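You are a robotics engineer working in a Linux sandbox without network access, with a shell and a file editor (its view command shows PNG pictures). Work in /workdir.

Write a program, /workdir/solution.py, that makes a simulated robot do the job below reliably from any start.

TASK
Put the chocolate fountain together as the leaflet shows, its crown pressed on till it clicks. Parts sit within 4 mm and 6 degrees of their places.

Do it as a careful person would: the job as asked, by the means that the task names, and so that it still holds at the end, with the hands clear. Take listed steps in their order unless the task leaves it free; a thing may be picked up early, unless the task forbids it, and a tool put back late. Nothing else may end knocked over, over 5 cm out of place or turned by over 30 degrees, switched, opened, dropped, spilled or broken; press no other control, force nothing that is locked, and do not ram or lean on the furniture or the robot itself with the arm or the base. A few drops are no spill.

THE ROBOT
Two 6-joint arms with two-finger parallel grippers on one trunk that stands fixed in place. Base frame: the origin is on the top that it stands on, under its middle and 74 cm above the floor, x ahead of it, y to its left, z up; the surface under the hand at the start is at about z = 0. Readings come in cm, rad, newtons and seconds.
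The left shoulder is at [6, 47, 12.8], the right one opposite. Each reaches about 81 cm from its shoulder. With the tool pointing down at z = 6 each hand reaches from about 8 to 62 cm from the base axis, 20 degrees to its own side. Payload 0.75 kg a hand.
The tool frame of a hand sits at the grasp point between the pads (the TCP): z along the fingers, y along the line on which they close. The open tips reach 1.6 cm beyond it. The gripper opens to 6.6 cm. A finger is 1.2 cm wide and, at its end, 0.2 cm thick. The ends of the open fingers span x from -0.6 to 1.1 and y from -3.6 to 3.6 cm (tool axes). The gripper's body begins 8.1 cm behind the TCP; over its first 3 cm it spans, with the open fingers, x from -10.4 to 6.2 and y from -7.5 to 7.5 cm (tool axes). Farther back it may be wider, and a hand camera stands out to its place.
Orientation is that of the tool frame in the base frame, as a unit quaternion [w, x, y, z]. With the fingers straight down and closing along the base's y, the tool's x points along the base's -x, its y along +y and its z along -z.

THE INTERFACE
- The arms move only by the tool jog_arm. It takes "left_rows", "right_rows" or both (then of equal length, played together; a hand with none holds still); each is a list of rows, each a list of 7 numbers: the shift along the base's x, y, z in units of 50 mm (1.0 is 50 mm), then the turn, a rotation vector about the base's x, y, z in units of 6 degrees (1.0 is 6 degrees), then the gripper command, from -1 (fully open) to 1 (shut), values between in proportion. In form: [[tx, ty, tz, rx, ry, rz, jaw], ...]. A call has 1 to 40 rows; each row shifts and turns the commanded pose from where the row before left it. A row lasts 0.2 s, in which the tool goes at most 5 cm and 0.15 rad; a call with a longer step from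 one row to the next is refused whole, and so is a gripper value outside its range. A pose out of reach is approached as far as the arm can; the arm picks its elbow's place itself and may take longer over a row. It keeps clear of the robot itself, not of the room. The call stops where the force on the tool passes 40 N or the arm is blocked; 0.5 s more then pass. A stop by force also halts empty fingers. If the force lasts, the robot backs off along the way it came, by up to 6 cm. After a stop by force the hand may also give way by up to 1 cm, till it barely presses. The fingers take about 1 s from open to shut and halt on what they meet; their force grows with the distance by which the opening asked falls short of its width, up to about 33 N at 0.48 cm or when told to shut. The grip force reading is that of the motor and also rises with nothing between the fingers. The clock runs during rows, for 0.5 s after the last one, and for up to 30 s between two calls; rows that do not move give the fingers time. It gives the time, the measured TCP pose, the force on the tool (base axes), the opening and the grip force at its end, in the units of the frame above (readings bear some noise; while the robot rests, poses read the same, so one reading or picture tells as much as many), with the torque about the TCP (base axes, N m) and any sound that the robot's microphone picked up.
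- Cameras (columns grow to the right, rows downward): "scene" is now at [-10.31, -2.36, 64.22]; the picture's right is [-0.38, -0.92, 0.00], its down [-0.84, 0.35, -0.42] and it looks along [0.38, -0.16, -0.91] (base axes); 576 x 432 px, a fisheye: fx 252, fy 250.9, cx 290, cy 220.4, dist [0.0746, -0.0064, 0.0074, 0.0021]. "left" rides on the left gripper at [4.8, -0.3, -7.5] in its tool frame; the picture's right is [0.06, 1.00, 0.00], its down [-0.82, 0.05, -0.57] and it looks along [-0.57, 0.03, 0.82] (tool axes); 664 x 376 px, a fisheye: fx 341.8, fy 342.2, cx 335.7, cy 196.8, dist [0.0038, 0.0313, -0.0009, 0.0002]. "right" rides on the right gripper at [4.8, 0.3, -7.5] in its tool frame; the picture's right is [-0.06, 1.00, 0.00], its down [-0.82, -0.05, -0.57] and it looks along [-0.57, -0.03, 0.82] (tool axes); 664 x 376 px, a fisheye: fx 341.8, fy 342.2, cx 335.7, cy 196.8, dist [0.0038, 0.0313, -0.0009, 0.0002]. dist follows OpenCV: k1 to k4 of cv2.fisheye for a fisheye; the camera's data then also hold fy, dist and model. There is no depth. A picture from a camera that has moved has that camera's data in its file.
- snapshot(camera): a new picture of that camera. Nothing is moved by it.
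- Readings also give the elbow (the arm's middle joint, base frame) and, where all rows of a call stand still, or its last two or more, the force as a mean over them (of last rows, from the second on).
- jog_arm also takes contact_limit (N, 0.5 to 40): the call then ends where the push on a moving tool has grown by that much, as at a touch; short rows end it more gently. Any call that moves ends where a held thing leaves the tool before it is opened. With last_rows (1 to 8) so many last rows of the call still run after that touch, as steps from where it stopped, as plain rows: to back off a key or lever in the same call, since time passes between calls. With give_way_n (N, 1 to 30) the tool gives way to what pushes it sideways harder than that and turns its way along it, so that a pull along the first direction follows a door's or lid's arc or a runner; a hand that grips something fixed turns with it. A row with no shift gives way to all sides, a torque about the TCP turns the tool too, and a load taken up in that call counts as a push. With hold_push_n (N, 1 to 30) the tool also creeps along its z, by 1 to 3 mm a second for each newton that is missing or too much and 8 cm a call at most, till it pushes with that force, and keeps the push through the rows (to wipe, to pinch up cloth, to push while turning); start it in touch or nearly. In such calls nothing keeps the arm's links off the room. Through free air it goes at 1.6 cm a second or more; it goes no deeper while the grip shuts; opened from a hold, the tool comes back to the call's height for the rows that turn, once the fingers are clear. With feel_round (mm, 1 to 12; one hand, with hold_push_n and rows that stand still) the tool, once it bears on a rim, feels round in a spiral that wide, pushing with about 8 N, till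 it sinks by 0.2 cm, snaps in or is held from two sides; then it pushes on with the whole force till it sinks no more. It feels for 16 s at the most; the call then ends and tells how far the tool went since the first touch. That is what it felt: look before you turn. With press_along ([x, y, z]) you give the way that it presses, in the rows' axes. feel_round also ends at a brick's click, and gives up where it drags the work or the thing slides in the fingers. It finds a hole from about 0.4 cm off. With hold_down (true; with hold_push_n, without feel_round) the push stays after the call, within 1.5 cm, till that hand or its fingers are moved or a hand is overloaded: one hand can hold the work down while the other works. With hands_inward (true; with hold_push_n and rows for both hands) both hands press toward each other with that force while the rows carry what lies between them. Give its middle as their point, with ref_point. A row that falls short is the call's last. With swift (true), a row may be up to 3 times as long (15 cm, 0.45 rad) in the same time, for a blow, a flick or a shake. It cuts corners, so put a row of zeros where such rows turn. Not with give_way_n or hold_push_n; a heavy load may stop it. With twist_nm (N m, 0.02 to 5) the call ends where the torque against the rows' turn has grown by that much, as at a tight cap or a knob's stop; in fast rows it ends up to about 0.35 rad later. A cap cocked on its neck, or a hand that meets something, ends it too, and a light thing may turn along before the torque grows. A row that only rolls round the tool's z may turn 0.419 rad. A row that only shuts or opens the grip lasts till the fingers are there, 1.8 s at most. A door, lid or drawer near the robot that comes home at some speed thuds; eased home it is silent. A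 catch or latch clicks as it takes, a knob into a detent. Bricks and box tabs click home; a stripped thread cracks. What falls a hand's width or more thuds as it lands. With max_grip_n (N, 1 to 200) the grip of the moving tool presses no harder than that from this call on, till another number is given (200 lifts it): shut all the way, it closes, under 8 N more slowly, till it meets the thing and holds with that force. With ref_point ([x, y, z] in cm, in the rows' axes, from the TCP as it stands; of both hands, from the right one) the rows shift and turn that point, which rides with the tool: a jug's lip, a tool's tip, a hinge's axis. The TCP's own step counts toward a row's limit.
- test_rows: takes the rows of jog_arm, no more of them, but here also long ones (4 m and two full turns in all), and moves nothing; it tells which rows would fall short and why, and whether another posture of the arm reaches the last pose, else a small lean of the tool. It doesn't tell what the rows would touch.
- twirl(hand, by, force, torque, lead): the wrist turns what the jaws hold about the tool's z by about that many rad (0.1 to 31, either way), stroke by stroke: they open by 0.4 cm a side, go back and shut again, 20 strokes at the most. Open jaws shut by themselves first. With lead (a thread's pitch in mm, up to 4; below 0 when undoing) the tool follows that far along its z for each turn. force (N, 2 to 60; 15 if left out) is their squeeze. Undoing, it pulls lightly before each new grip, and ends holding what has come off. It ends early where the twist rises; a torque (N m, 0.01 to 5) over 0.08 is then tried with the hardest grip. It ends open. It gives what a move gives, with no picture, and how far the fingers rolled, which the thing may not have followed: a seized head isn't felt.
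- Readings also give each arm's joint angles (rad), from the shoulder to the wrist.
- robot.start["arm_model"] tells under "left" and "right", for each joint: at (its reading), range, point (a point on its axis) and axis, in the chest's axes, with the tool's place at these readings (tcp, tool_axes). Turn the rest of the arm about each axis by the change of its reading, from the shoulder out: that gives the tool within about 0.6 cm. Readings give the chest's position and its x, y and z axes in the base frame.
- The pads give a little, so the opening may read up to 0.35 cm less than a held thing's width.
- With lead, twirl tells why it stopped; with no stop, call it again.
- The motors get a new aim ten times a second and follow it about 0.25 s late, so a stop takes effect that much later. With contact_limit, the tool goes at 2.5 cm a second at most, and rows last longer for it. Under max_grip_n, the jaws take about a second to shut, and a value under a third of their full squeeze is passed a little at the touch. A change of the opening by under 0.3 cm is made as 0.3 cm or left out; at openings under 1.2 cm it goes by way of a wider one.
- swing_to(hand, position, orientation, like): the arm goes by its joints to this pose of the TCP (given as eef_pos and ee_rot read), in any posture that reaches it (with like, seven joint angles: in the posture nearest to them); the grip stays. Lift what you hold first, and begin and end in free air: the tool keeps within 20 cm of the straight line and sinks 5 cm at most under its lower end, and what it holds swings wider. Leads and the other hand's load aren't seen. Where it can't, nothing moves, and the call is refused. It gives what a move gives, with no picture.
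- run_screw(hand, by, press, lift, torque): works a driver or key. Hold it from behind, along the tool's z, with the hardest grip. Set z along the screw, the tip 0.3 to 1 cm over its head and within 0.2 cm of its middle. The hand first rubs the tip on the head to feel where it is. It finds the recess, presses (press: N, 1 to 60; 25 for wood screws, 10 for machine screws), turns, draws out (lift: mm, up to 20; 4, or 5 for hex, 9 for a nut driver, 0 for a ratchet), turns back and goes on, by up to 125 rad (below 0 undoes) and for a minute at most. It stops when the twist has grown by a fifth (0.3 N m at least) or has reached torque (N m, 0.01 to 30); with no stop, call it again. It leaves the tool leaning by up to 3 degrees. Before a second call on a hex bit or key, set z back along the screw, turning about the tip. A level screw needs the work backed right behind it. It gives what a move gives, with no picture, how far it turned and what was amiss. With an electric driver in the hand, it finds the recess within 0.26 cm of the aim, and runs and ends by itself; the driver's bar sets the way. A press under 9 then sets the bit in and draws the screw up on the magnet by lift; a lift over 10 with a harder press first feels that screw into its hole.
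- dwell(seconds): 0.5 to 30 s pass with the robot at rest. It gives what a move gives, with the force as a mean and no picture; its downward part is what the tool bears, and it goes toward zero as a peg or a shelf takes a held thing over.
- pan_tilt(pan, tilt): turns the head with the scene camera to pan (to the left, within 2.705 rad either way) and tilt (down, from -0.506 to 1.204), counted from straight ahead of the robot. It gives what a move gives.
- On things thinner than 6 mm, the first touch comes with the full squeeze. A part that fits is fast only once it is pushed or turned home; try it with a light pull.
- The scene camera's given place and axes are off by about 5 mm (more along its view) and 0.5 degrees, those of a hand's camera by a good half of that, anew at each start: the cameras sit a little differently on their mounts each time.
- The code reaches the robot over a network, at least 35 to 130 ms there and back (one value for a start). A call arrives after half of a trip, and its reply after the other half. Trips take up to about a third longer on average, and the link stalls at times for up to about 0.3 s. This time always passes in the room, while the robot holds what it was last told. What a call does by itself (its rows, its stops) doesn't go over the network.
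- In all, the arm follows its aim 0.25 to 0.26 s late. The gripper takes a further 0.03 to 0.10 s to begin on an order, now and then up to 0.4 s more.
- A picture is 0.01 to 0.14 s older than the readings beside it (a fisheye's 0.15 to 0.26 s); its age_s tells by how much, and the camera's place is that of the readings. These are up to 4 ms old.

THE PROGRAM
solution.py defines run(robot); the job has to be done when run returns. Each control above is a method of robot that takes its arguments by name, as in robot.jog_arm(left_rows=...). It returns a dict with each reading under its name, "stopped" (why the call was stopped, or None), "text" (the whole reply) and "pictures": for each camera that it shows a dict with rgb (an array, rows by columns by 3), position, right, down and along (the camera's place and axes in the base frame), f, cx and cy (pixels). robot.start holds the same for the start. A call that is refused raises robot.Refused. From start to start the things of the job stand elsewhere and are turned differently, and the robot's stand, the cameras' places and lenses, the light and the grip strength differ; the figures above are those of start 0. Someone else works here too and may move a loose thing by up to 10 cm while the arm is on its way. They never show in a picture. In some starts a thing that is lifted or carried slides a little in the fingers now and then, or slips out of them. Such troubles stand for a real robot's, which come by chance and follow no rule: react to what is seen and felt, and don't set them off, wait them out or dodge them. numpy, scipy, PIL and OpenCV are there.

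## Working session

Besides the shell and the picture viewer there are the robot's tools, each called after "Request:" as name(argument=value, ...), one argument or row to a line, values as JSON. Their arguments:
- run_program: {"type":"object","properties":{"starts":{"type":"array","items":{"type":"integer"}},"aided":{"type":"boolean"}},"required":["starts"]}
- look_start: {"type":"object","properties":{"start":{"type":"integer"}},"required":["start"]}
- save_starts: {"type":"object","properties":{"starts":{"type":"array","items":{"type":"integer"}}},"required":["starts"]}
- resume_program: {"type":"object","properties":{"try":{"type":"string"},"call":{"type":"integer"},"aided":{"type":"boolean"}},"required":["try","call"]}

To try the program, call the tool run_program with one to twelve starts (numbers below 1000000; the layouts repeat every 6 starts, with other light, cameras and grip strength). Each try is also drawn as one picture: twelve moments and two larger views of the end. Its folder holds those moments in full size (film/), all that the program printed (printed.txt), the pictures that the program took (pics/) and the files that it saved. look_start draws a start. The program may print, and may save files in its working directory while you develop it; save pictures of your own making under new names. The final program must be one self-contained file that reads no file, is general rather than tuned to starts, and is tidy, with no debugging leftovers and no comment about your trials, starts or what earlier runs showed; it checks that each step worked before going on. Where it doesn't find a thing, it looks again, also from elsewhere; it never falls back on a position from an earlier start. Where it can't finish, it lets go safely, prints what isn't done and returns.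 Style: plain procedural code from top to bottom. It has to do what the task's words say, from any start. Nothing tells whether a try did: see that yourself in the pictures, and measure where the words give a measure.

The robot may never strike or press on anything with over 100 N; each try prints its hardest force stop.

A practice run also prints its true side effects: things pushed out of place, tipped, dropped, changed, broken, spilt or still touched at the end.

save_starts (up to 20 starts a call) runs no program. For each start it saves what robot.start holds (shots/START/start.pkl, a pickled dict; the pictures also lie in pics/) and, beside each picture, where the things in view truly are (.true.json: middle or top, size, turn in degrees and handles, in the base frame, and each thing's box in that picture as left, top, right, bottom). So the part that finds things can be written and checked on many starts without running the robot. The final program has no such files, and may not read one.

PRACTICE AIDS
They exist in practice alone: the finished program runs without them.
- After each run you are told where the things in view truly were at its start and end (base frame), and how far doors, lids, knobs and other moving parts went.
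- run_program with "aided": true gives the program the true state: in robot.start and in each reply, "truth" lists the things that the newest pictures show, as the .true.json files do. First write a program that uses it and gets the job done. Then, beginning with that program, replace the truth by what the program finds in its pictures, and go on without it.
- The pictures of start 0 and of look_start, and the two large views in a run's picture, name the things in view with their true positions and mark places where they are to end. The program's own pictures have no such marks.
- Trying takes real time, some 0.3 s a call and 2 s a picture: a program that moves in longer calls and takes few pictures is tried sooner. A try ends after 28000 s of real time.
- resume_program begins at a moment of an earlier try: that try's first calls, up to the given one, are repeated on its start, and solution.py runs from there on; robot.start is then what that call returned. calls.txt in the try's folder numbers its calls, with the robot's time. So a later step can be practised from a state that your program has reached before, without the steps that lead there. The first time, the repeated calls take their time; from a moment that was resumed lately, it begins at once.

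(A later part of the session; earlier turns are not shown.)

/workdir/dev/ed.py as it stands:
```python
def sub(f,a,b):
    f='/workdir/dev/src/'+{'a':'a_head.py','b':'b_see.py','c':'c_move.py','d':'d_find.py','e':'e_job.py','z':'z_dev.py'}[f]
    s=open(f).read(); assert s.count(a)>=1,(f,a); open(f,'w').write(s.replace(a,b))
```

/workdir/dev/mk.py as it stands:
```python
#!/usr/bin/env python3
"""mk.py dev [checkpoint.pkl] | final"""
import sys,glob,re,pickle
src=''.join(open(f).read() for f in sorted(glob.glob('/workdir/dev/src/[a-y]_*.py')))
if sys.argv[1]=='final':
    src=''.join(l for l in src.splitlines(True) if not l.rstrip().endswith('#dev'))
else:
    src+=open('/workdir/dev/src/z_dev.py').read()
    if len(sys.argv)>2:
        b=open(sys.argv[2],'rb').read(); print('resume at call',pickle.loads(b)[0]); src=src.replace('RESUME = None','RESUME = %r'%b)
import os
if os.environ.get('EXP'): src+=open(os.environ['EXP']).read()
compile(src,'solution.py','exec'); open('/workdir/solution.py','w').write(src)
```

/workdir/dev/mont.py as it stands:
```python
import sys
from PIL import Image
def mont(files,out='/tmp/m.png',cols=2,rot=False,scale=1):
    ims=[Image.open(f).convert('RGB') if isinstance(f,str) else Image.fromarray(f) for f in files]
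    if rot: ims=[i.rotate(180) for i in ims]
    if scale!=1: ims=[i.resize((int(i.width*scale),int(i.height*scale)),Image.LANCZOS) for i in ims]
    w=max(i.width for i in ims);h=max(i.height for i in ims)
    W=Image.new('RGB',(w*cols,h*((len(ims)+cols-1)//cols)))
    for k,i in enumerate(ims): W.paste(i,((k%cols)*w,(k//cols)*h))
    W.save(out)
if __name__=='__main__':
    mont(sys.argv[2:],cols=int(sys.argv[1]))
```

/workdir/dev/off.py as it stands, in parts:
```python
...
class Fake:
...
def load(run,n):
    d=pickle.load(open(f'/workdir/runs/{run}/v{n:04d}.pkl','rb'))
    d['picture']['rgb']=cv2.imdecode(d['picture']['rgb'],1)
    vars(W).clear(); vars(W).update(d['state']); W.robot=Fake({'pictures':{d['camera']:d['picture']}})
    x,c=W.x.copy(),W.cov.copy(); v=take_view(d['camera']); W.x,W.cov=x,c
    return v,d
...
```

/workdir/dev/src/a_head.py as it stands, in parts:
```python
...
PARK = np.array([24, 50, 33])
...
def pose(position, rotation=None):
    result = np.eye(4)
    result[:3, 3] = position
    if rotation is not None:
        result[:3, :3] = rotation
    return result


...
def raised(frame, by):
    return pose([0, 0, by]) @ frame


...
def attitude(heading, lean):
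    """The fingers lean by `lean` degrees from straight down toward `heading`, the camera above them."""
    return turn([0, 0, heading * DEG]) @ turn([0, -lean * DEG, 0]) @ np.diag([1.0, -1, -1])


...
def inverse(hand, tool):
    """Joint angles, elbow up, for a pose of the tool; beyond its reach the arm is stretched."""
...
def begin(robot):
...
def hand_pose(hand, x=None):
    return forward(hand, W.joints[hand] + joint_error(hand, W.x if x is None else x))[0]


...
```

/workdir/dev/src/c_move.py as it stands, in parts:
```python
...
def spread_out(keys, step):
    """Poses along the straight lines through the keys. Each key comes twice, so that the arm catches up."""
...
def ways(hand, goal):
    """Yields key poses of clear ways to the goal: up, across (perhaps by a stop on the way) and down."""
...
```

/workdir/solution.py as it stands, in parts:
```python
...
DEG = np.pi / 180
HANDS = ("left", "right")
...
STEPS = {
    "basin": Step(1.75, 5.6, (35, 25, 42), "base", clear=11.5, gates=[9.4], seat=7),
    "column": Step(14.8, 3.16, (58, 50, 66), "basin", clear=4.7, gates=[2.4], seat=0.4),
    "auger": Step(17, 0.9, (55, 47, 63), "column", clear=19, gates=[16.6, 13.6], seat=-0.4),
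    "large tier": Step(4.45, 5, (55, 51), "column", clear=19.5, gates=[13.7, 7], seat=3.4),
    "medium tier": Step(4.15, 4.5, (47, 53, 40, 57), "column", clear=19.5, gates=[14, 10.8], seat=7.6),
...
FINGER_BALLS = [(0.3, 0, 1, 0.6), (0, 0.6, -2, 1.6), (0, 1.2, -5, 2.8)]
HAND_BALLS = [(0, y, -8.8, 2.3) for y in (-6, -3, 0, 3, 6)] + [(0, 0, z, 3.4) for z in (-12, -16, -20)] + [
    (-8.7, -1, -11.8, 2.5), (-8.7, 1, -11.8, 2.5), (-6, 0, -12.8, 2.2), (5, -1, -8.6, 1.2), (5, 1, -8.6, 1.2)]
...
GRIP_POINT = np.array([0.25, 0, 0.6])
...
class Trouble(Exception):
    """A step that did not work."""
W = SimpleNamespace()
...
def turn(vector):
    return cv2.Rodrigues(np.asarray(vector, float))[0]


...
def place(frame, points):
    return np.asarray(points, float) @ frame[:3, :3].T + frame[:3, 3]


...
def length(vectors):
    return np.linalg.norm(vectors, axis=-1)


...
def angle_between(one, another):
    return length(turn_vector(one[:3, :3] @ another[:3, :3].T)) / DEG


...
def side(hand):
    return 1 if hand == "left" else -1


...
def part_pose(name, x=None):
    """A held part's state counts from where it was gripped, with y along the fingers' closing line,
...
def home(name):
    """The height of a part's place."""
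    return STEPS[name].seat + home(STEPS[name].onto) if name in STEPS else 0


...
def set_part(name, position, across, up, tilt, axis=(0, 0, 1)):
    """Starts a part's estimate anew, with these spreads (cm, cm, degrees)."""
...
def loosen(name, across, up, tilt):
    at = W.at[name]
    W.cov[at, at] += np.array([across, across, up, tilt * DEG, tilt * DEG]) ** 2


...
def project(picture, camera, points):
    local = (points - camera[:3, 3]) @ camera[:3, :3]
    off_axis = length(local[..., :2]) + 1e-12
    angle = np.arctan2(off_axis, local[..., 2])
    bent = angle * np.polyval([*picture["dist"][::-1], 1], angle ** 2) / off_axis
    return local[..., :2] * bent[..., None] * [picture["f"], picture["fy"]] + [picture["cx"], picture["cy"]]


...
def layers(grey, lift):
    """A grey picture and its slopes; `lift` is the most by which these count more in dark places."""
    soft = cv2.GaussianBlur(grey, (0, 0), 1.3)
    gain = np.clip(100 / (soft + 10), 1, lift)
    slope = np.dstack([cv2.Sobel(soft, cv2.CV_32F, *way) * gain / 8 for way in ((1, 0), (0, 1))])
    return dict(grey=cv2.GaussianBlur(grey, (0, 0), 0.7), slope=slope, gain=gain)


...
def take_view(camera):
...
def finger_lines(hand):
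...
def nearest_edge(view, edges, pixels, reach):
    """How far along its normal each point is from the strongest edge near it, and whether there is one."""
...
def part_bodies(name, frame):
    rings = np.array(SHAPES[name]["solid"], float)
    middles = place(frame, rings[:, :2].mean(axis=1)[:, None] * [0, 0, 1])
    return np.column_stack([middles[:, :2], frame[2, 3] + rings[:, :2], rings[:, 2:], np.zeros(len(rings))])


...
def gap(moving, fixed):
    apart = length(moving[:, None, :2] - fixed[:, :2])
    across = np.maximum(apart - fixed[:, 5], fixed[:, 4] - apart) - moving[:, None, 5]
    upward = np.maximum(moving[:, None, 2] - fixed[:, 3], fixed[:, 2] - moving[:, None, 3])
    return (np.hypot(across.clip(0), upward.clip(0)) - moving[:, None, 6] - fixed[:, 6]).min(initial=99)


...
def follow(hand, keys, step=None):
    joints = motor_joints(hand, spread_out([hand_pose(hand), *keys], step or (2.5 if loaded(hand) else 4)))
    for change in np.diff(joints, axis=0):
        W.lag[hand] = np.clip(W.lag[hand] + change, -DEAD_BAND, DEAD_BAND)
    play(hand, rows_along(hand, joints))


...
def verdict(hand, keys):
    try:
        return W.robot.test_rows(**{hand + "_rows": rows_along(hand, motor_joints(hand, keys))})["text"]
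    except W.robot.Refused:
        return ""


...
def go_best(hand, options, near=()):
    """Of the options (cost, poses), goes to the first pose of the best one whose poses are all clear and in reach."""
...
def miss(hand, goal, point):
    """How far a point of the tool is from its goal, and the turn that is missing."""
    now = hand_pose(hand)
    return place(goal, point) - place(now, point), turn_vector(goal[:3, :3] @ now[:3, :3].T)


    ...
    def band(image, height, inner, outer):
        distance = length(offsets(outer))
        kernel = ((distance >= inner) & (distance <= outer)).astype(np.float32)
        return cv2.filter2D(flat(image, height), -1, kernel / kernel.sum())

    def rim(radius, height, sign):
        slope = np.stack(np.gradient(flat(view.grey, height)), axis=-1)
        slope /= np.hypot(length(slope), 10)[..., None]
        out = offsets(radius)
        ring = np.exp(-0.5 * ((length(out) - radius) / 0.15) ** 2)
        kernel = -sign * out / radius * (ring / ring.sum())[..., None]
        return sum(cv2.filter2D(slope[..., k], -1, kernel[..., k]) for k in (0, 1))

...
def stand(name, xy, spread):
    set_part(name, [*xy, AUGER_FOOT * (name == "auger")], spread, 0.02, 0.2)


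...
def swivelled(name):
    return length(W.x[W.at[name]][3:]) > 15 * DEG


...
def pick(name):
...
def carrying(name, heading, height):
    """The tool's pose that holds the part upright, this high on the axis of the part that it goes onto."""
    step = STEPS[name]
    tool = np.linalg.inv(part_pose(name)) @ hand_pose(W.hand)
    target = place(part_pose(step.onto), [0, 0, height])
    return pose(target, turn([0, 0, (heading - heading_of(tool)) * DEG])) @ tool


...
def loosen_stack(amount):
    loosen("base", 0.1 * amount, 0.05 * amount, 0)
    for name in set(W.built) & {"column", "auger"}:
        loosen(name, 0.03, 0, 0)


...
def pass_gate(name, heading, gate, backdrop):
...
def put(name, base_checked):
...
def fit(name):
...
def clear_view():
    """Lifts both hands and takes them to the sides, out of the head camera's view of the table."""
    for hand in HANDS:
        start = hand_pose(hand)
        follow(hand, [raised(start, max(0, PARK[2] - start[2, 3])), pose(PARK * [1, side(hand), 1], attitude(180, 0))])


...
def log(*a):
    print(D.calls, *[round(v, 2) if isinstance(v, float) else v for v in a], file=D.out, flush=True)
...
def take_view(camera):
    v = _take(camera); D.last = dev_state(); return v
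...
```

View /tmp/m.png

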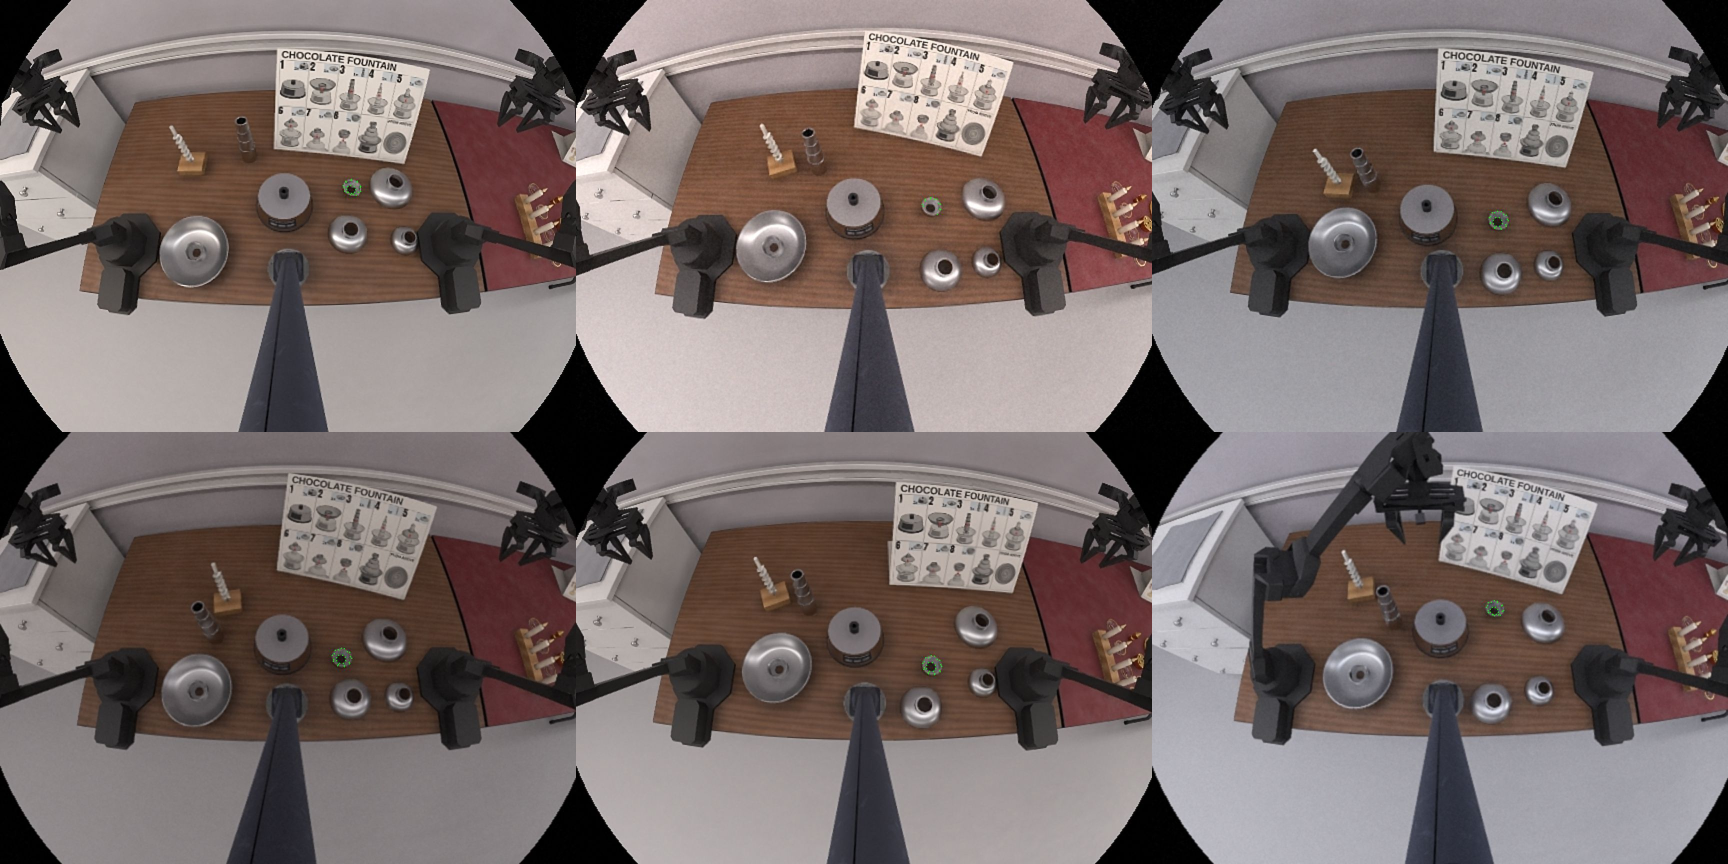

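```bash
cd /workdir/runs/039_start41; head -8 calls.txt | cut -c1-400; head -3 log.txt | cut -c1-600; grep " go " log.txt | head -4 | cut -c1-200; cd ../../dev; python3 - <<'E'
import pickle,numpy as np
np.set_printoptions(precision=2,suppress=True,linewidth=200)
for st in range(20):
    s=pickle.load(open(f'/workdir/shots/{st}/start.pkl','rb'))
    print(st,s['left_eef_pos'],s['left_ee_rot'],s['right_eef_pos'],s['right_ee_rot'])
d=pickle.load(open('/workdir/runs/039_start41/v0004.pkl','rb'))['state']['read']
print({k:v for k,v in d.items() if 'eef' in k or 'rot' in k})
E
```

```text
1 1.6 s jog_arm
2 4.3 s jog_arm
3 5.7 s pan_tilt
4 5.9 s snapshot
5 8.6 s test_rows
6 11.9 s jog_arm
7 12.1 s test_rows
8 15.6 s jog_arm
1   !! jog_arm None ['left hand out of reach, approached as far as the arm can: row 5 (row 5: joint 5 at its end (1 is at the shoulder); short by 2.4 cm and 0.0 rad)']
4 look scene [] 
4 look scene ['base'] base d=[ 0.66 -0.33 -0.  ] tilt 0.0/0 
5 go left [24. 50. 33.] heading 180 lean 0 room 21.4 slack 0.20 keys 2 top 33 way room 11.8 margin 1.2 failed 0
7 go right [19.43  3.2  30.91] heading 135 lean 30 room 14.4 slack 0.14 keys 2 top 33 way room 14.4 margin 1.2 failed 0
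10 go right [23.12 -5.33 22.06] heading 110 lean 55 room 12.5 slack 0.41 keys 2 top 30 way room 12.5 margin 1.2 failed 0
13 go right [  3.82 -25.12  25.01] heading 180 lean 40 room 16.5 slack 0.16 keys 2 top 25 way room 12.4 margin 1.2 failed 0
0 [29.99, 47.12, 31.59] [-0.008, 0.0, 1.0, 0.0] [28.64, -30.61, 31.92] [-0.006, 0.0, 1.0, -0.006]
1 [39.66, 46.81, 29.25] [-0.009, 0.0, 1.0, 0.001] [35.62, -41.88, 29.98] [-0.009, 0.0, 1.0, -0.002]
2 [28.82, 1.13, 23.63] [-0.005, 0.004, 1.0, 0.011] [28.78, -35.99, 36.93] [-0.007, -0.001, 1.0, -0.004]
3 [39.59, 47.04, 26.78] [-0.009, 0.002, 1.0, 0.001] [39.51, -43.7, 27.4] [-0.011, 0.0, 1.0, -0.002]
4 [30.0, 46.96, 32.37] [-0.009, 0.004, 1.0, 0.001] [29.94, -29.33, 33.72] [-0.007, -0.001, 1.0, -0.005]
5 [39.53, 46.9, 23.2] [-0.009, 0.004, 1.0, 0.001] [41.16, -41.6, 23.86] [-0.009, -0.002, 1.0, -0.002]
6 [28.79, 0.86, 23.61] [-0.006, 0.003, 1.0, 0.01] [34.65, -31.99, 29.43] [-0.007, 0.0, 1.0, -0.003]
7 [29.97, 46.88, 30.99] [-0.009, 0.0, 1.0, 0.001] [30.06, -41.59, 31.59] [-0.008, -0.001, 1.0, -0.002]
8 [28.7, 2.64, 23.65] [-0.005, 0.003, 1.0, 0.01] [31.59, -27.49, 31.74] [-0.006, -0.003, 1.0, -0.006]
9 [39.56, 47.03, 27.0] [-0.01, 0.003, 1.0, 0.001] [35.69, -41.77, 27.64] [-0.01, 0.0, 1.0, -0.002]
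10 [39.61, 46.98, 29.55] [-0.01, 0.004, 1.0, 0.001] [29.67, -29.52, 30.16] [-0.007, -0.001, 1.0, -0.005]
11 [28.81, 0.88, 23.59] [-0.005, 0.003, 1.0, 0.011] [29.23, -34.02, 31.17] [-0.008, -0.002, 1.0, -0.004]
12 [29.99, 47.15, 31.43] [-0.008, 0.0, 1.0, 0.0] [30.43, -28.86, 31.74] [-0.006, -0.001, 1.0, -0.006]
13 [39.59, 46.85, 25.67] [-0.01, 0.0, 1.0, 0.001] [39.59, -44.4, 26.37] [-0.01, 0.0, 1.0, -0.001]
14 [30.03, 47.11, 32.41] [-0.008, 0.0, 1.0, 0.0] [30.05, -29.18, 33.19] [-0.007, -0.002, 1.0, -0.005]
15 [39.55, 47.04, 25.38] [-0.011, 0.003, 1.0, 0.001] [40.01, -40.25, 26.02] [-0.01, -0.001, 1.0, -0.003]
16 [28.74, 1.41, 23.61] [-0.005, 0.004, 1.0, 0.01] [32.03, -41.16, 31.05] [-0.008, 0.0, 1.0, -0.003]
17 [30.03, 46.93, 32.15] [-0.008, 0.004, 1.0, 0.001] [29.9, -33.23, 32.71] [-0.008, -0.002, 1.0, -0.004]
18 [39.6, 47.18, 27.64] [-0.01, 0.0, 1.0, 0.0] [33.42, -43.02, 28.19] [-0.008, 0.001, 1.0, -0.003]
19 [39.62, 46.82, 28.73] [-0.01, 0.0, 1.0, 0.001] [32.65, -40.79, 29.46] [-0.008, -0.001, 1.0, -0.002]
{'left_eef_pos': [27.12, 4.45, 29.51], 'left_ee_rot': [-0.007, 0.004, 1.0, 0.014], 'right_eef_pos': [24.29, -49.94, 33.26], 'right_ee_rot': [0.003, 0.002, 1.0, 0.003]}
```

```bash
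cd /workdir/runs; grep -l "out of reach" 03[479]*/log.txt | wc -l; grep -h "out of reach" 03[479]*/log.txt | cut -c1-170; cd ../dev; cat > y6.py <<'E'
exec(open('off.py').read())
s=pickle.load(open('/workdir/shots/2/start.pkl','rb')); begin(Fake(s))
st=hand_pose('left')
for z in (23.6,26,27,28,30,33):
    ps=spread_out([st,raised(st,z-st[2,3]),pose(PARK,attitude(180,0))],4)
    print(z,np.array([inverse('left',p)[4] for p in ps]))
E
python3 y6.py
```

```text
6
1   !! jog_arm None ['left hand out of reach, approached as far as the arm can: row 5 (row 5: joint 5 at its end (1 is at the shoulder); short by 2.4 cm and 0.0 rad)']
1   !! jog_arm None ['left hand out of reach, approached as far as the arm can: row 5 (row 5: joint 5 at its end (1 is at the shoulder); short by 1.3 cm and 0.0 rad)']
1   !! jog_arm None ['left hand out of reach, approached as far as the arm can: row 5 (row 5: joint 5 at its end (1 is at the shoulder); short by 2.4 cm and 0.0 rad)']
1   !! jog_arm None ['left hand out of reach, approached as far as the arm can: row 5 (row 5: joint 5 at its end (1 is at the shoulder); short by 2.5 cm and 0.0 rad)']
1   !! jog_arm None ['left hand out of reach, approached as far as the arm can: row 5 (row 5: joint 5 at its end (1 is at the shoulder); short by 2.4 cm and 0.0 rad)']
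1   !! jog_arm None ['left hand out of reach, approached as far as the arm can: row 5 (row 5: joint 5 at its end (1 is at the shoulder); short by 0.9 cm and 0.0 rad)']
23.6 [2.02 2.02 2.02 1.85 1.78 1.74 1.73 1.73 1.74 1.76 1.79 1.82 1.86 1.9  1.93 1.95 1.95]
26 [2.02 2.17 2.17 1.96 1.86 1.81 1.79 1.78 1.78 1.8  1.82 1.85 1.88 1.91 1.93 1.95 1.95]
27 [2.02 2.18 2.18 2.01 1.9  1.84 1.81 1.8  1.8  1.81 1.83 1.86 1.89 1.91 1.94 1.95 1.95]
28 [2.02 2.16 2.19 2.19 2.07 1.94 1.87 1.84 1.82 1.82 1.83 1.84 1.87 1.89 1.92 1.94 1.95 1.95]
30 [2.02 2.18 2.22 2.22 2.25 2.02 1.94 1.89 1.87 1.86 1.86 1.87 1.89 1.91 1.93 1.94 1.95 1.95]
33 [2.02 2.18 2.22 2.26 2.26 2.29 2.19 2.04 1.97 1.93 1.91 1.91 1.91 1.92 1.93 1.94 1.95 1.95 1.95]
```

```bash
cd /workdir/dev; python3 - <<'E'
from ed import sub
# ---- head
sub('a','''        rims=[(1.57, 16.6, 1, 1), (1.31, 16.5, -1, 1), (1.84, 13.3, 1, 0), (2.08, 9.9, 1, 0), (2.34, 6.1, 1, 0)],''',
'''        rims=[(1.57, 16.6, 1, 1), (1.31, 16.5, -1, 1), (1.84, 13.3, 1, 0), (2.08, 9.9, 1, 0), (2.34, 6.1, 1, 0)],''')
sub('a','''        solid=[(0, 6.1, 1.3, 2.35), (6.1, 9.9, 1.3, 2.1), (9.9, 13.3, 1.3, 1.85), (13.3, 16.5, 1.28, 1.58), (16.5, 16.65, 1.3, 1.55)],''',
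'''        solid=[(0, 6.1, 1.3, 2.35), (6.1, 9.9, 1.3, 2.1), (9.9, 13.3, 1.3, 1.85), (13.3, 16.5, 1.28, 1.58),
               (16.5, 16.65, 1.3, 1.55)],''')
sub('a','''LEAST_SCORE = {''','''# The match that a part must reach to count as found on the table; 0.6 for the others.
LEAST_SCORE = {''')
sub('a','''HOLDER = (0, 2.8, 0, 5.3)
AUGER_FOOT = 0.6
LEAFLET = (42, 19.3, 26.5)
''','''HOLDER = (0, 2.8, 0, 5.3)  # the ring that covers the auger's holder
AUGER_FOOT = 0.6  # the auger's height in its holder
LEAFLET = (42, 19.3, 26.5)  # width, depth, height
''')
sub('a','''GRIP_POINT = np.array([0.25, 0, 0.6])
PARK = np.array([24, 50, 33])
# The first joint counts toward the robot's middle.
''','''GRIP_POINT = np.array([0.25, 0, 0.6])  # the middle of the pads, in the tool frame
PARK = np.array([24, 50, 33])  # where the left hand waits; the right one opposite
# The first joint counts toward the robot's middle.
''')
sub('a','''DEAD_BAND = np.array([0.28, 0.45, 0.35, 0.12, 0.05, 0.2]) * DEG
TRIAL_SHIFTS = np.array(list(itertools.product(np.linspace(-1, 1, 31) ** 3 * 0.4 + np.linspace(-0.4, 0.4, 31), repeat=3)))
JOINT_PLAY = np.array([0.2, 0.12, 0.12, 0.15, 0.15, 0.15]) * DEG
''','''# How far each joint trails its aim through friction, and how much it wobbles against its reading.
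DEAD_BAND = np.array([0.28, 0.45, 0.35, 0.12, 0.05, 0.2]) * DEG
JOINT_PLAY = np.array([0.2, 0.12, 0.12, 0.15, 0.15, 0.15]) * DEG
# The extra shifts among which fine steering chooses to make up for that friction.
EXTRA_SHIFTS = np.array(list(itertools.product([0.4 * (u + u ** 3) for u in np.linspace(-1, 1, 31)], repeat=3)))
# The cells of the table at which parts are looked for.
CELL = 0.25
GRID = np.stack(np.meshgrid(np.arange(-20, 62, CELL), np.arange(-56, 56, CELL), indexing="ij"), axis=-1)
''')
sub('d','''CELL = 0.25
GRID = np.stack(np.meshgrid(np.arange(-20, 62, CELL), np.arange(-56, 56, CELL), indexing="ij"), axis=-1)


''','')
sub('a','''W = SimpleNamespace()
''','''W = SimpleNamespace()  # all that is known about the robot and the table; see begin()
''')
sub('a','''def set_part(name, position, across, up, tilt, axis=(0, 0, 1)):''','''def set_part(name, position, across, up, tilt):''')
sub('a','''    W.x[at] = [*position, -np.arcsin(axis[1]), np.arcsin(axis[0])]''','''    W.x[at] = [*position, 0, 0]''')
sub('a','''def begin(robot):
    W.robot, W.clicked = robot, False
''','''def begin(robot):
    """Sets up the filter: W.x is its state, W.cov the covariance, and W.at tells what lies where in them."""
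    W.robot, W.clicked = robot, False
''')
sub('a','''    W.known, W.built, W.held, W.furniture, W.tried = set(), [], {}, {}, []
''','''    W.known = set()  # the parts that have been found
    W.built = []  # the base and the parts on it, in their order
    W.held = {}  # for a held part, its hand and where it is gripped
    W.furniture = {}  # the bodies of the leaflet and the auger's holder
''')
sub('a','''def loosen(name, across, up, tilt):
    at = W.at[name]
    W.cov[at, at] += np.array([across, across, up, tilt * DEG, tilt * DEG]) ** 2
''','''def loosen(name, across, up=0.0):
    """Allows for a part's having shifted by this much."""
    at = W.at[name][:3]
    W.cov[at, at] += np.array([across, across, up]) ** 2
''')
sub('e','loosen("base" if name in W.built else name, 0.4, 0, 0)','loosen("base" if name in W.built else name, 0.4)')
sub('e','loosen(name, spread, 0, 0)','loosen(name, spread)')
sub('e','loosen("base", 0.1 * amount, 0.05 * amount, 0)','loosen("base", 0.1 * amount, 0.05 * amount)')
sub('e','loosen(name, 0.03, 0, 0)','loosen(name, 0.03)')
# ---- move
sub('c','aims = shift + TRIAL_SHIFTS','aims = shift + EXTRA_SHIFTS')
sub('c','0.005 * length(TRIAL_SHIFTS) ** 2','0.005 * length(EXTRA_SHIFTS) ** 2')
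sub('c','''                    follow(hand, keys[1:])
                    return poses
''','''                    follow(hand, keys[1:])
                    log('arrived %.1f' % length(miss(hand, poses[0], GRIP_POINT)[0]))  #dev
                    if length(miss(hand, poses[0], GRIP_POINT)[0]) > 4:
                        raise Trouble(f"the {hand} hand has fallen short")
                    return poses
''')
sub('e','''def clear_view():
    """Lifts both hands and takes them to the sides, out of the head camera's view of the table."""
    for hand in HANDS:
        start = hand_pose(hand)
        follow(hand, [raised(start, max(0, PARK[2] - start[2, 3])), pose(PARK * [1, side(hand), 1], attitude(180, 0))])


def prepare():
    clear_view()
    search''','''def prepare():
    """Takes the hands out of the head camera's view, finds the parts and measures the errors of both arms."""
    for hand in HANDS:
        follow(hand, [pose(PARK * [1, side(hand), 1], attitude(180, 0))])
    search''')
E
./mk.py final; awk 'length>120{print FILENAME": "FNR": "length}' ../solution.py | wc -l; wc -l ../solution.py; python3 -m pyflakes ../solution.py 2>&1 | head; python3 -m pycodestyle --version; python3 -m black --version
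```

```text
15
1266 ../solution.py
python3.13: No module named pyflakes
python3.13: No module named pycodestyle
python3.13: No module named black
```

```bash
cd /workdir/runs; for d in 026_start7 027_start12 027_start14 028_start14 034_start18 034_start22; do echo "== $d"; grep -B3 -A1 "!! jog_arm stopped" $d/log.txt | grep -E " go |gripped|  at " | cut -c1-150; cat $d/printed.txt | tail -2 | cut -c1-200; done; ls 026_start7 | grep -v "^v0"
```

```text
== 026_start7
418 gripped 5.07 32.7 (array([ 0.01, -0.13, -0.11]), array([-0.01, -0.01, -0.  ]))
422 go right [16.56  3.1  30.47] heading 120 lean 35 room 6.5 slack 0.12 keys 4 top 34 way room 2.5 margin 1.2 failed 0
crown: the right arm was stopped: stopped in row 8 (right hand): the held thing left the tool; the commanded pose is now the measured one
The fountain is put together, and its crown has clicked.
== 027_start12
376 gripped 3.84 32.8 (array([0.06, 0.09, 0.13]), array([0., 0., 0.]))
380 go right [17.94  1.77 31.89] heading 120 lean 52 room 4.7 slack 0.21 keys 4 top 36 way room 3.0 margin 1.2 failed 0
381   at [25.0, 51.4, 34.64] [10.66, -24.58, 17.23] 6.6 0.0 t 385.0
small tier: the right arm was stopped: stopped in row 9 (right hand): the held thing left the tool; the commanded pose is now the measured one
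The fountain is put together, and its crown has clicked.
== 027_start14
54 gripped 5.53 21.2 (array([-0.03,  0.04,  0.21]), array([-0.01, -0.01,  0.01]))
58 go left [14.8   3.67 15.32] heading 240 lean 25 room 0.8 slack 0.07 keys 4 top 23 way room 2.5 margin 1.2 failed 0
59   at [8.18, 25.88, 22.62] [24.97, -49.3, 33.72] 0.98 6.6 t 71.1
88 gripped 5.5 21.2 (array([0.09, 0.08, 0.12]), array([-0.  ,  0.01, -0.01]))
92 go left [14.72  3.56 15.39] heading 240 lean 24 room 0.8 slack 0.06 keys 4 top 15 way room 1.5 margin 1.2 failed 0
93   at [10.95, 16.66, 14.83] [24.98, -49.31, 33.69] 0.13 6.6 t 102.5
366 gripped 4.42 20.5 (array([-0.07, -0.  ,  0.31]), array([-0.  , -0.  ,  0.01]))
367   at [24.24, 50.73, 34.1] [-0.08, -14.9, 7.47] 6.6 0.0 t 376.0
medium tier: the right arm was stopped: stopped in row 6 (right hand): the held thing left the tool; the commanded pose is now the measured one
The fountain is put together, and its crown has clicked.
== 028_start14
53 gripped 5.53 21.0 (array([ 0.  , -0.03,  0.06]), array([ 0.  , -0.  ,  0.01]))
56   at [8.18, 26.05, 21.87] [24.95, -49.31, 33.7] 0.71 6.6 t 67.8
83 gripped 5.5 21.0 (array([ 0.12, -0.01,  0.28]), array([ 0.  ,  0.01, -0.01]))
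86   at [8.09, 26.66, 21.56] [24.97, -49.31, 33.67] 0.0 6.6 t 96.6
115 gripped 5.45 21.0 (array([ 0.11, -0.14,  0.1 ]), array([ 0.  ,  0.  , -0.01]))
116   at [7.45, 27.76, 5.88] [24.97, -49.31, 33.67] 4.45 6.6 t 124.3
== 034_start18
239 gripped 4.87 25.9 (array([-0.09, -0.07,  0.02]), array([ 0.  , -0.01, -0.  ]))
240   at [25.22, 51.53, 34.18] [23.0, -31.73, 6.59] 6.61 0.0 t 245.9
large tier: the right arm was stopped: stopped in row 5 (right hand): the held thing left the tool; the commanded pose is now the measured one
The fountain is put together, and its crown has clicked.
== 034_start22
102 gripped 3.15 25.6 (array([ 0.  , -0.06,  0.27]), array([-0., -0.,  0.]))
103   at [28.17, 17.24, 18.7] [23.77, -50.63, 33.77] 0.0 6.59 t 113.5
125 gripped 3.15 25.0 (array([0.06, 0.06, 0.03]), array([-0.,  0., -0.]))
128 go right [22.94 -2.48 18.21] heading 130 lean 85 room 2.4 slack 0.51 keys 2 top 34 way room 2.4 margin 1.2 failed 0
129   at [27.67, 17.45, 18.61] [22.64, -12.34, 20.29] 0.0 6.59 t 142.3
medium tier: the medium tier doesn't go in
Stopped: the right hand finds no clear way. Not fitted: medium tier, small tier, crown.
calls.txt
check_auger.pkl
check_basin.pkl
check_column.pkl
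check_crown.pkl
check_large.pkl
check_medium.pkl
check_small.pkl
film
film.png
log.txt
pics
printed.txt
solution.py
```

```bash
cd /workdir/dev; awk 'length>120 && !/#dev$/{print FILENAME": "FNR": "$0}' src/[a-e]_*.py; cat ed.py
```

```text
src/b_see.py: 35:     view = SimpleNamespace(camera=camera, picture=picture, outline=False, **layers(grey * 110 / np.clip(grey.mean(), 60, 160), 3))
src/b_see.py: 64:             first, last, least = (length(start[:, :2] + s[:, None] * ray[:, :2]) for s in (*ends, np.clip(nearest, *ends)))
src/b_see.py: 111:     pixels, ahead, outside = (project(view.picture, camera, place(frame, points + 0.01 * step)) for step in (0, along, out))
src/b_see.py: 157:     grid = np.array(list(itertools.product(*(step * np.arange(-int(3.6 / step), int(3.6 / step) + 1) for step in steps))))
src/b_see.py: 198:             found.append((edges, np.einsum("nk,nkj->nj", edges.normal, slopes) @ root, *nearest_edge(view, edges, pixels, reach)))
src/c_move.py: 18:     own = np.array([(x, sign * (half + y), z, radius) for x, y, z, radius in FINGER_BALLS for sign in (-1, 1)] + HAND_BALLS)
src/c_move.py: 45:         front = np.vstack([bodies[:6]] + [part_bodies(name, tool @ frame) * [1, 1, 1, 1, 0, 1, 1] for name, frame in loads.items()])
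src/c_move.py: 64:         poses += [pose(start[:3, 3] + shift * k / count, turn(spin * k / count) @ start[:3, :3]) for k in range(1, count + 1)]
src/c_move.py: 146:             around = [pose(margin * np.array(shift)) @ tool for tool in poses for shift in ([1, 0, -1], [0, 1, -1], [-1, 0, -1], [0, -1, -1])]
src/c_move.py: 186:         go_best(hand, [(length(shift) / 2 + angle_between(rotation, attitude(180, 0)) / 30, [pose(aside + shift, rotation)])
src/d_find.py: 55:                      np.mean([rim(radius - 0.3, height, -1) + rim(radius, height, 1) for radius, height, *_ in rims[2:]], axis=0) * 3]
src/d_find.py: 161:     views = [("base", 36, 30, 45), ("base", 28, 55, 70), (own[1], 30, 20, 0), (own[0], 28, 45, 20), ("base", 26, 20, 25)]
src/e_job.py: 148:     """Lowers the part onto its seat. The auger slides the last bit by itself, since the fingers would meet the column."""
src/e_job.py: 200:     options = [(abs(heading - 180 - 65 * side(hand)) / 40, [carrying(name, heading, step.clear + 1.5), carrying(name, heading, step.seat)])
src/e_job.py: 254:     tool = raised(np.linalg.inv(frame), STEPS[name].grip) if swivelled(name) else np.linalg.inv(part_pose(name)) @ hand_pose(hand)
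def sub(f,a,b):
    f='/workdir/dev/src/'+{'a':'a_head.py','b':'b_see.py','c':'c_move.py','d':'d_find.py','e':'e_job.py','z':'z_dev.py'}[f]
    s=open(f).read(); assert s.count(a)>=1,(f,a); open(f,'w').write(s.replace(a,b))
```

```bash
cd /workdir/dev; python3 - <<'E'
from ed import sub
# ---- seeing
sub('b','''def project(picture, camera, points):
''','''def project(picture, camera, points):
    """The pixels of points in a fisheye picture."""
''')
sub('b','''def take_view(camera):
    time.sleep(0.2)
''','''def take_view(camera):
    """A new picture, with a mask of what the camera's own fingers block."""
    time.sleep(0.2)  # pictures lag behind the readings
''')
sub('b','''    view = SimpleNamespace(camera=camera, picture=picture, outline=False, **layers(grey * 110 / np.clip(grey.mean(), 60, 160), 3))
''','''    grey *= 110 / np.clip(grey.mean(), 60, 160)
    view = SimpleNamespace(camera=camera, picture=picture, outline=False, **layers(grey, 3))
''')
sub('b','''            first, last, least = (length(start[:, :2] + s[:, None] * ray[:, :2]) for s in (*ends, np.clip(nearest, *ends)))
''','''            shares = (*ends, np.clip(nearest, *ends))
            first, last, least = (length(start[:, :2] + share[:, None] * ray[:, :2]) for share in shares)
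''')
sub('b','''def finger_lines(hand):
''','''def finger_lines(hand):
    """Yields the fingers' edges in the tool frame, in the same form."""
''')
sub('b','''    pixels, ahead, outside = (project(view.picture, camera, place(frame, points + 0.01 * step)) for step in (0, along, out))
''','''    pixels, ahead, outside = (project(view.picture, camera, place(frame, points + 0.01 * way))
                              for way in (0, along, out))
''')
sub('b','''    grid = np.array(list(itertools.product(*(step * np.arange(-int(3.6 / step), int(3.6 / step) + 1) for step in steps))))
''','''    ticks = [step * np.arange(-int(3.6 / step), int(3.6 / step) + 1) for step in steps]
    grid = np.array(list(itertools.product(*ticks)))
''')
sub('b','''        slope = view.slope[v, u]
        match = np.tanh((slope * inward).sum(axis=2) / 8) * (slope * inward).sum(axis=2) ** 2 / (length(slope) ** 2 + 1)
''','''        slope = view.slope[v, u]
        across = (slope * inward).sum(axis=2)
        match = np.tanh(across / 8) * across ** 2 / (length(slope) ** 2 + 1)
''')
sub('b','''            found.append((edges, np.einsum("nk,nkj->nj", edges.normal, slopes) @ root, *nearest_edge(view, edges, pixels, reach)))
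''','''            across = np.einsum("nk,nkj->nj", edges.normal, slopes) @ root
            found.append((edges, across, *nearest_edge(view, edges, pixels, reach)))
''')
sub('b','''    """Corrects the state from a picture. Gives the names of the parts that it shows where they are expected."""
''','''    """Corrects the state from a picture. Gives the names of the parts that it shows where they are expected.

    The parts in `first` are matched first; with `only`, no others are."""
''')
sub('b','''        holds = edges.name == "fingers" and view.camera == hand or W.held.get(edges.name, [None])[0] == hand
        if holds != (view.camera == hand):
''','''        carries = edges.name == "fingers" and view.camera == hand or W.held.get(edges.name, [None])[0] == hand
        if carries != (view.camera == hand):
''')
# ---- moving
sub('c','''    own = np.array([(x, sign * (half + y), z, radius) for x, y, z, radius in FINGER_BALLS for sign in (-1, 1)] + HAND_BALLS)
''','''    fingers = [(x, sign * (half + y), z, radius) for x, y, z, radius in FINGER_BALLS for sign in (-1, 1)]
    own = np.array(fingers + HAND_BALLS)
''')
sub('c','''def gap(moving, fixed):
''','''def gap(moving, fixed):
    """The least distance between two sets of bodies; the moving ones count as filled."""
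''')
sub('c','''        front = np.vstack([bodies[:6]] + [part_bodies(name, tool @ frame) * [1, 1, 1, 1, 0, 1, 1] for name, frame in loads.items()])
''','''        front = np.vstack([bodies[:6]] + [part_bodies(name, tool @ frame) for name, frame in loads.items()])
''')
sub('c','''        poses += [pose(start[:3, 3] + shift * k / count, turn(spin * k / count) @ start[:3, :3]) for k in range(1, count + 1)]
''','''        for share in np.linspace(0, 1, count + 1)[1:]:
            poses.append(pose(start[:3, 3] + share * shift, turn(share * spin) @ start[:3, :3]))
''')
sub('c','''            around = [pose(margin * np.array(shift)) @ tool for tool in poses for shift in ([1, 0, -1], [0, 1, -1], [-1, 0, -1], [0, -1, -1])]
''','''            shifts = margin * np.array([(1, 0, -1), (0, 1, -1), (-1, 0, -1), (0, -1, -1)])
            around = [pose(shift) @ tool for tool in poses for shift in shifts]
''')
sub('c','''        go_best(hand, [(length(shift) / 2 + angle_between(rotation, attitude(180, 0)) / 30, [pose(aside + shift, rotation)])
                       for shift in shifts for rotation in rotations])
''','''        options = []
        for shift, rotation in itertools.product(shifts, rotations):
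            cost = length(shift) / 2 + angle_between(rotation, attitude(180, 0)) / 30
            options.append((cost, [pose(aside + shift, rotation)]))
        go_best(hand, options)
''')
sub('c','''def follow(hand, keys, step=None):
''','''def follow(hand, keys, step=None):
    """Moves through the key poses, noting on which side of its dead band each joint ends."""
''')
sub('c','''def verdict(hand, keys):
''','''def verdict(hand, keys):
    """What the robot says to a way through these poses."""
''')
sub('c','''    owed, free = 0, W.read[hand + "_contact_force"][2] + 5
''','''    # owed: by how much the tool has sunk less than it was told; free: the force that it reads in free air.
    owed, free = 0, W.read[hand + "_contact_force"][2] + 5
''')
# ---- finding
sub('d','''            terms = [rim(*rims[1][:3]), band(dark, 16.6, 0, 1), band(light, 16.6, 1.3, 1.6),
                     1 - np.mean([band(light, height, 2.9, 3.9) for height in (4, 10)], axis=0),
                     np.mean([rim(radius - 0.3, height, -1) + rim(radius, height, 1) for radius, height, *_ in rims[2:]], axis=0) * 3]
''','''            around = np.mean([band(light, height, 2.9, 3.9) for height in (4, 10)], axis=0)
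            ledges = sum(rim(radius - 0.3, height, -1) + rim(radius, height, 1) for radius, height, *_ in rims[2:])
            terms = [rim(*rims[1][:3]), band(dark, 16.6, 0, 1), band(light, 16.6, 1.3, 1.6), 1 - around, ledges]
''')
sub('d','''    views = [("base", 36, 30, 45), ("base", 28, 55, 70), (own[1], 30, 20, 0), (own[0], 28, 45, 20), ("base", 26, 20, 25)]
''','''    views = [("base", 36, 30, 45), ("base", 28, 55, 70), (own[1], 30, 20, 0), (own[0], 28, 45, 20),
             ("base", 26, 20, 25)]
''')
sub('d','''def stand(name, xy, spread):
''','''def stand(name, xy, spread):
    """Notes that a part stands upright on the table, within this spread of a place."""
''')
# ---- job
sub('e','''    """Lowers the part onto its seat. The auger slides the last bit by itself, since the fingers would meet the column."""
''','''    """Lowers the part onto its seat. The auger slides the last bit alone, as the fingers would meet the column."""
''')
sub('e','''    options = [(abs(heading - 180 - 65 * side(hand)) / 40, [carrying(name, heading, step.clear + 1.5), carrying(name, heading, step.seat)])
               for heading in range(0, 360, 8)]
''','''    options = []
    for heading in range(0, 360, 8):
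        poses = [carrying(name, heading, height) for height in (step.clear + 1.5, step.seat)]
        options.append((abs(heading - 180 - 65 * side(hand)) / 40, poses))
''')
sub('e','''    tool = raised(np.linalg.inv(frame), STEPS[name].grip) if swivelled(name) else np.linalg.inv(part_pose(name)) @ hand_pose(hand)
''','''    tool = np.linalg.inv(part_pose(name)) @ hand_pose(hand)
    if swivelled(name):
        tool = raised(np.linalg.inv(frame), STEPS[name].grip)
''')
sub('e','''def pick(name):
''','''def pick(name):
    """Grips a part from a side that is free, lifts it a little and checks that it has come along."""
''')
sub('e','''def pass_gate(name, heading, gate, backdrop):
''','''def pass_gate(name, heading, gate, backdrop):
    """Feeds the part into a close fit. Where it catches, it is lifted, measured anew and tried again."""
''')
sub('e','''def put(name, base_checked):
''','''def put(name, base_checked):
    """Carries the held part over the fountain and brings it home."""
''')
sub('e','''def fit(name):
''','''def fit(name):
    """Takes a part and fits it. After any trouble it looks round and begins again with what it finds."""
''')
sub('e','''def loosen_stack(amount):
''','''def loosen_stack(amount):
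    """Allows for the fountain's having shifted."""
''')
E
./mk.py final; awk 'length>120' ../solution.py; python3 - <<'E'
import ast,re
src=open('/workdir/solution.py').read(); t=ast.parse(src)
names=[n.name for n in t.body if isinstance(n,(ast.FunctionDef,ast.ClassDef))]+[x.id for n in t.body if isinstance(n,ast.Assign) for x in n.targets]
print('unused',[n for n in names if len(re.findall(r'\b'+n+r'\b',src))<2])
for f in ast.walk(t):
    if isinstance(f,ast.FunctionDef):
        st={n.id for n in ast.walk(f) if isinstance(n,ast.Name) and isinstance(n.ctx,ast.Store)}|{a.arg for a in f.args.args}
        ld={n.id for n in ast.walk(f) if isinstance(n,ast.Name) and isinstance(n.ctx,ast.Load)}
        if st-ld-{'_'}: print(f.name,'unused',st-ld-{'_'})
        if st&set(names): print(f.name,'shadows',st&set(names))
print(re.findall(r'\n{4,}',src), 'log(' in src, 'dev_' in src)
E
```

```text
unused ['run']
seek shadows {'ways'}
[] False False
```

```bash
cd /workdir/dev; python3 - <<'E'
from ed import sub
sub('b','''_, sizes, ways = np.linalg.svd''','''_, sizes, axes = np.linalg.svd''')
sub('b','ways, sizes = ways[:3], sizes[:3]','axes, sizes = axes[:3], sizes[:3]')
sub('b','(moves @ ways.T)[every]','(moves @ axes.T)[every]')
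sub('b','return x + root @ ways.T @ grid[best], root - (root @ ways.T * shrink) @ ways','return x + root @ axes.T @ grid[best], root - (root @ axes.T * shrink) @ axes')
E
grep -n "ways" src/b_see.py; timeout 300 python3 mc.py 100 104; ./mk.py dev
cat > sm.sh <<'E'
#!/bin/bash
for d in /workdir/runs/$1_start*; do r=$(basename $d); echo "== $r grip $(grep -m1 gripped $d/log.txt | awk '{print $4}') arrive max $(grep arrived $d/log.txt | awk '{print $3}' | sort -n | tail -1)"; ./lg.sh $r | grep -E "TROUBLE|caught|MISSING|!! jog_arm [^N]|out of reach|Traceback|press (2|3)" | cut -c1-110; done
E
```

```text
75:    whether the edge always shows, and by how much its radius may seem off."""
152:    """Searches a part along the three ways in which its picture is least certain.
101 ok None | crown [ 19.92 -10.78] ['TROUBLE the right hand finds no clear way'] 1
0 of 4
```

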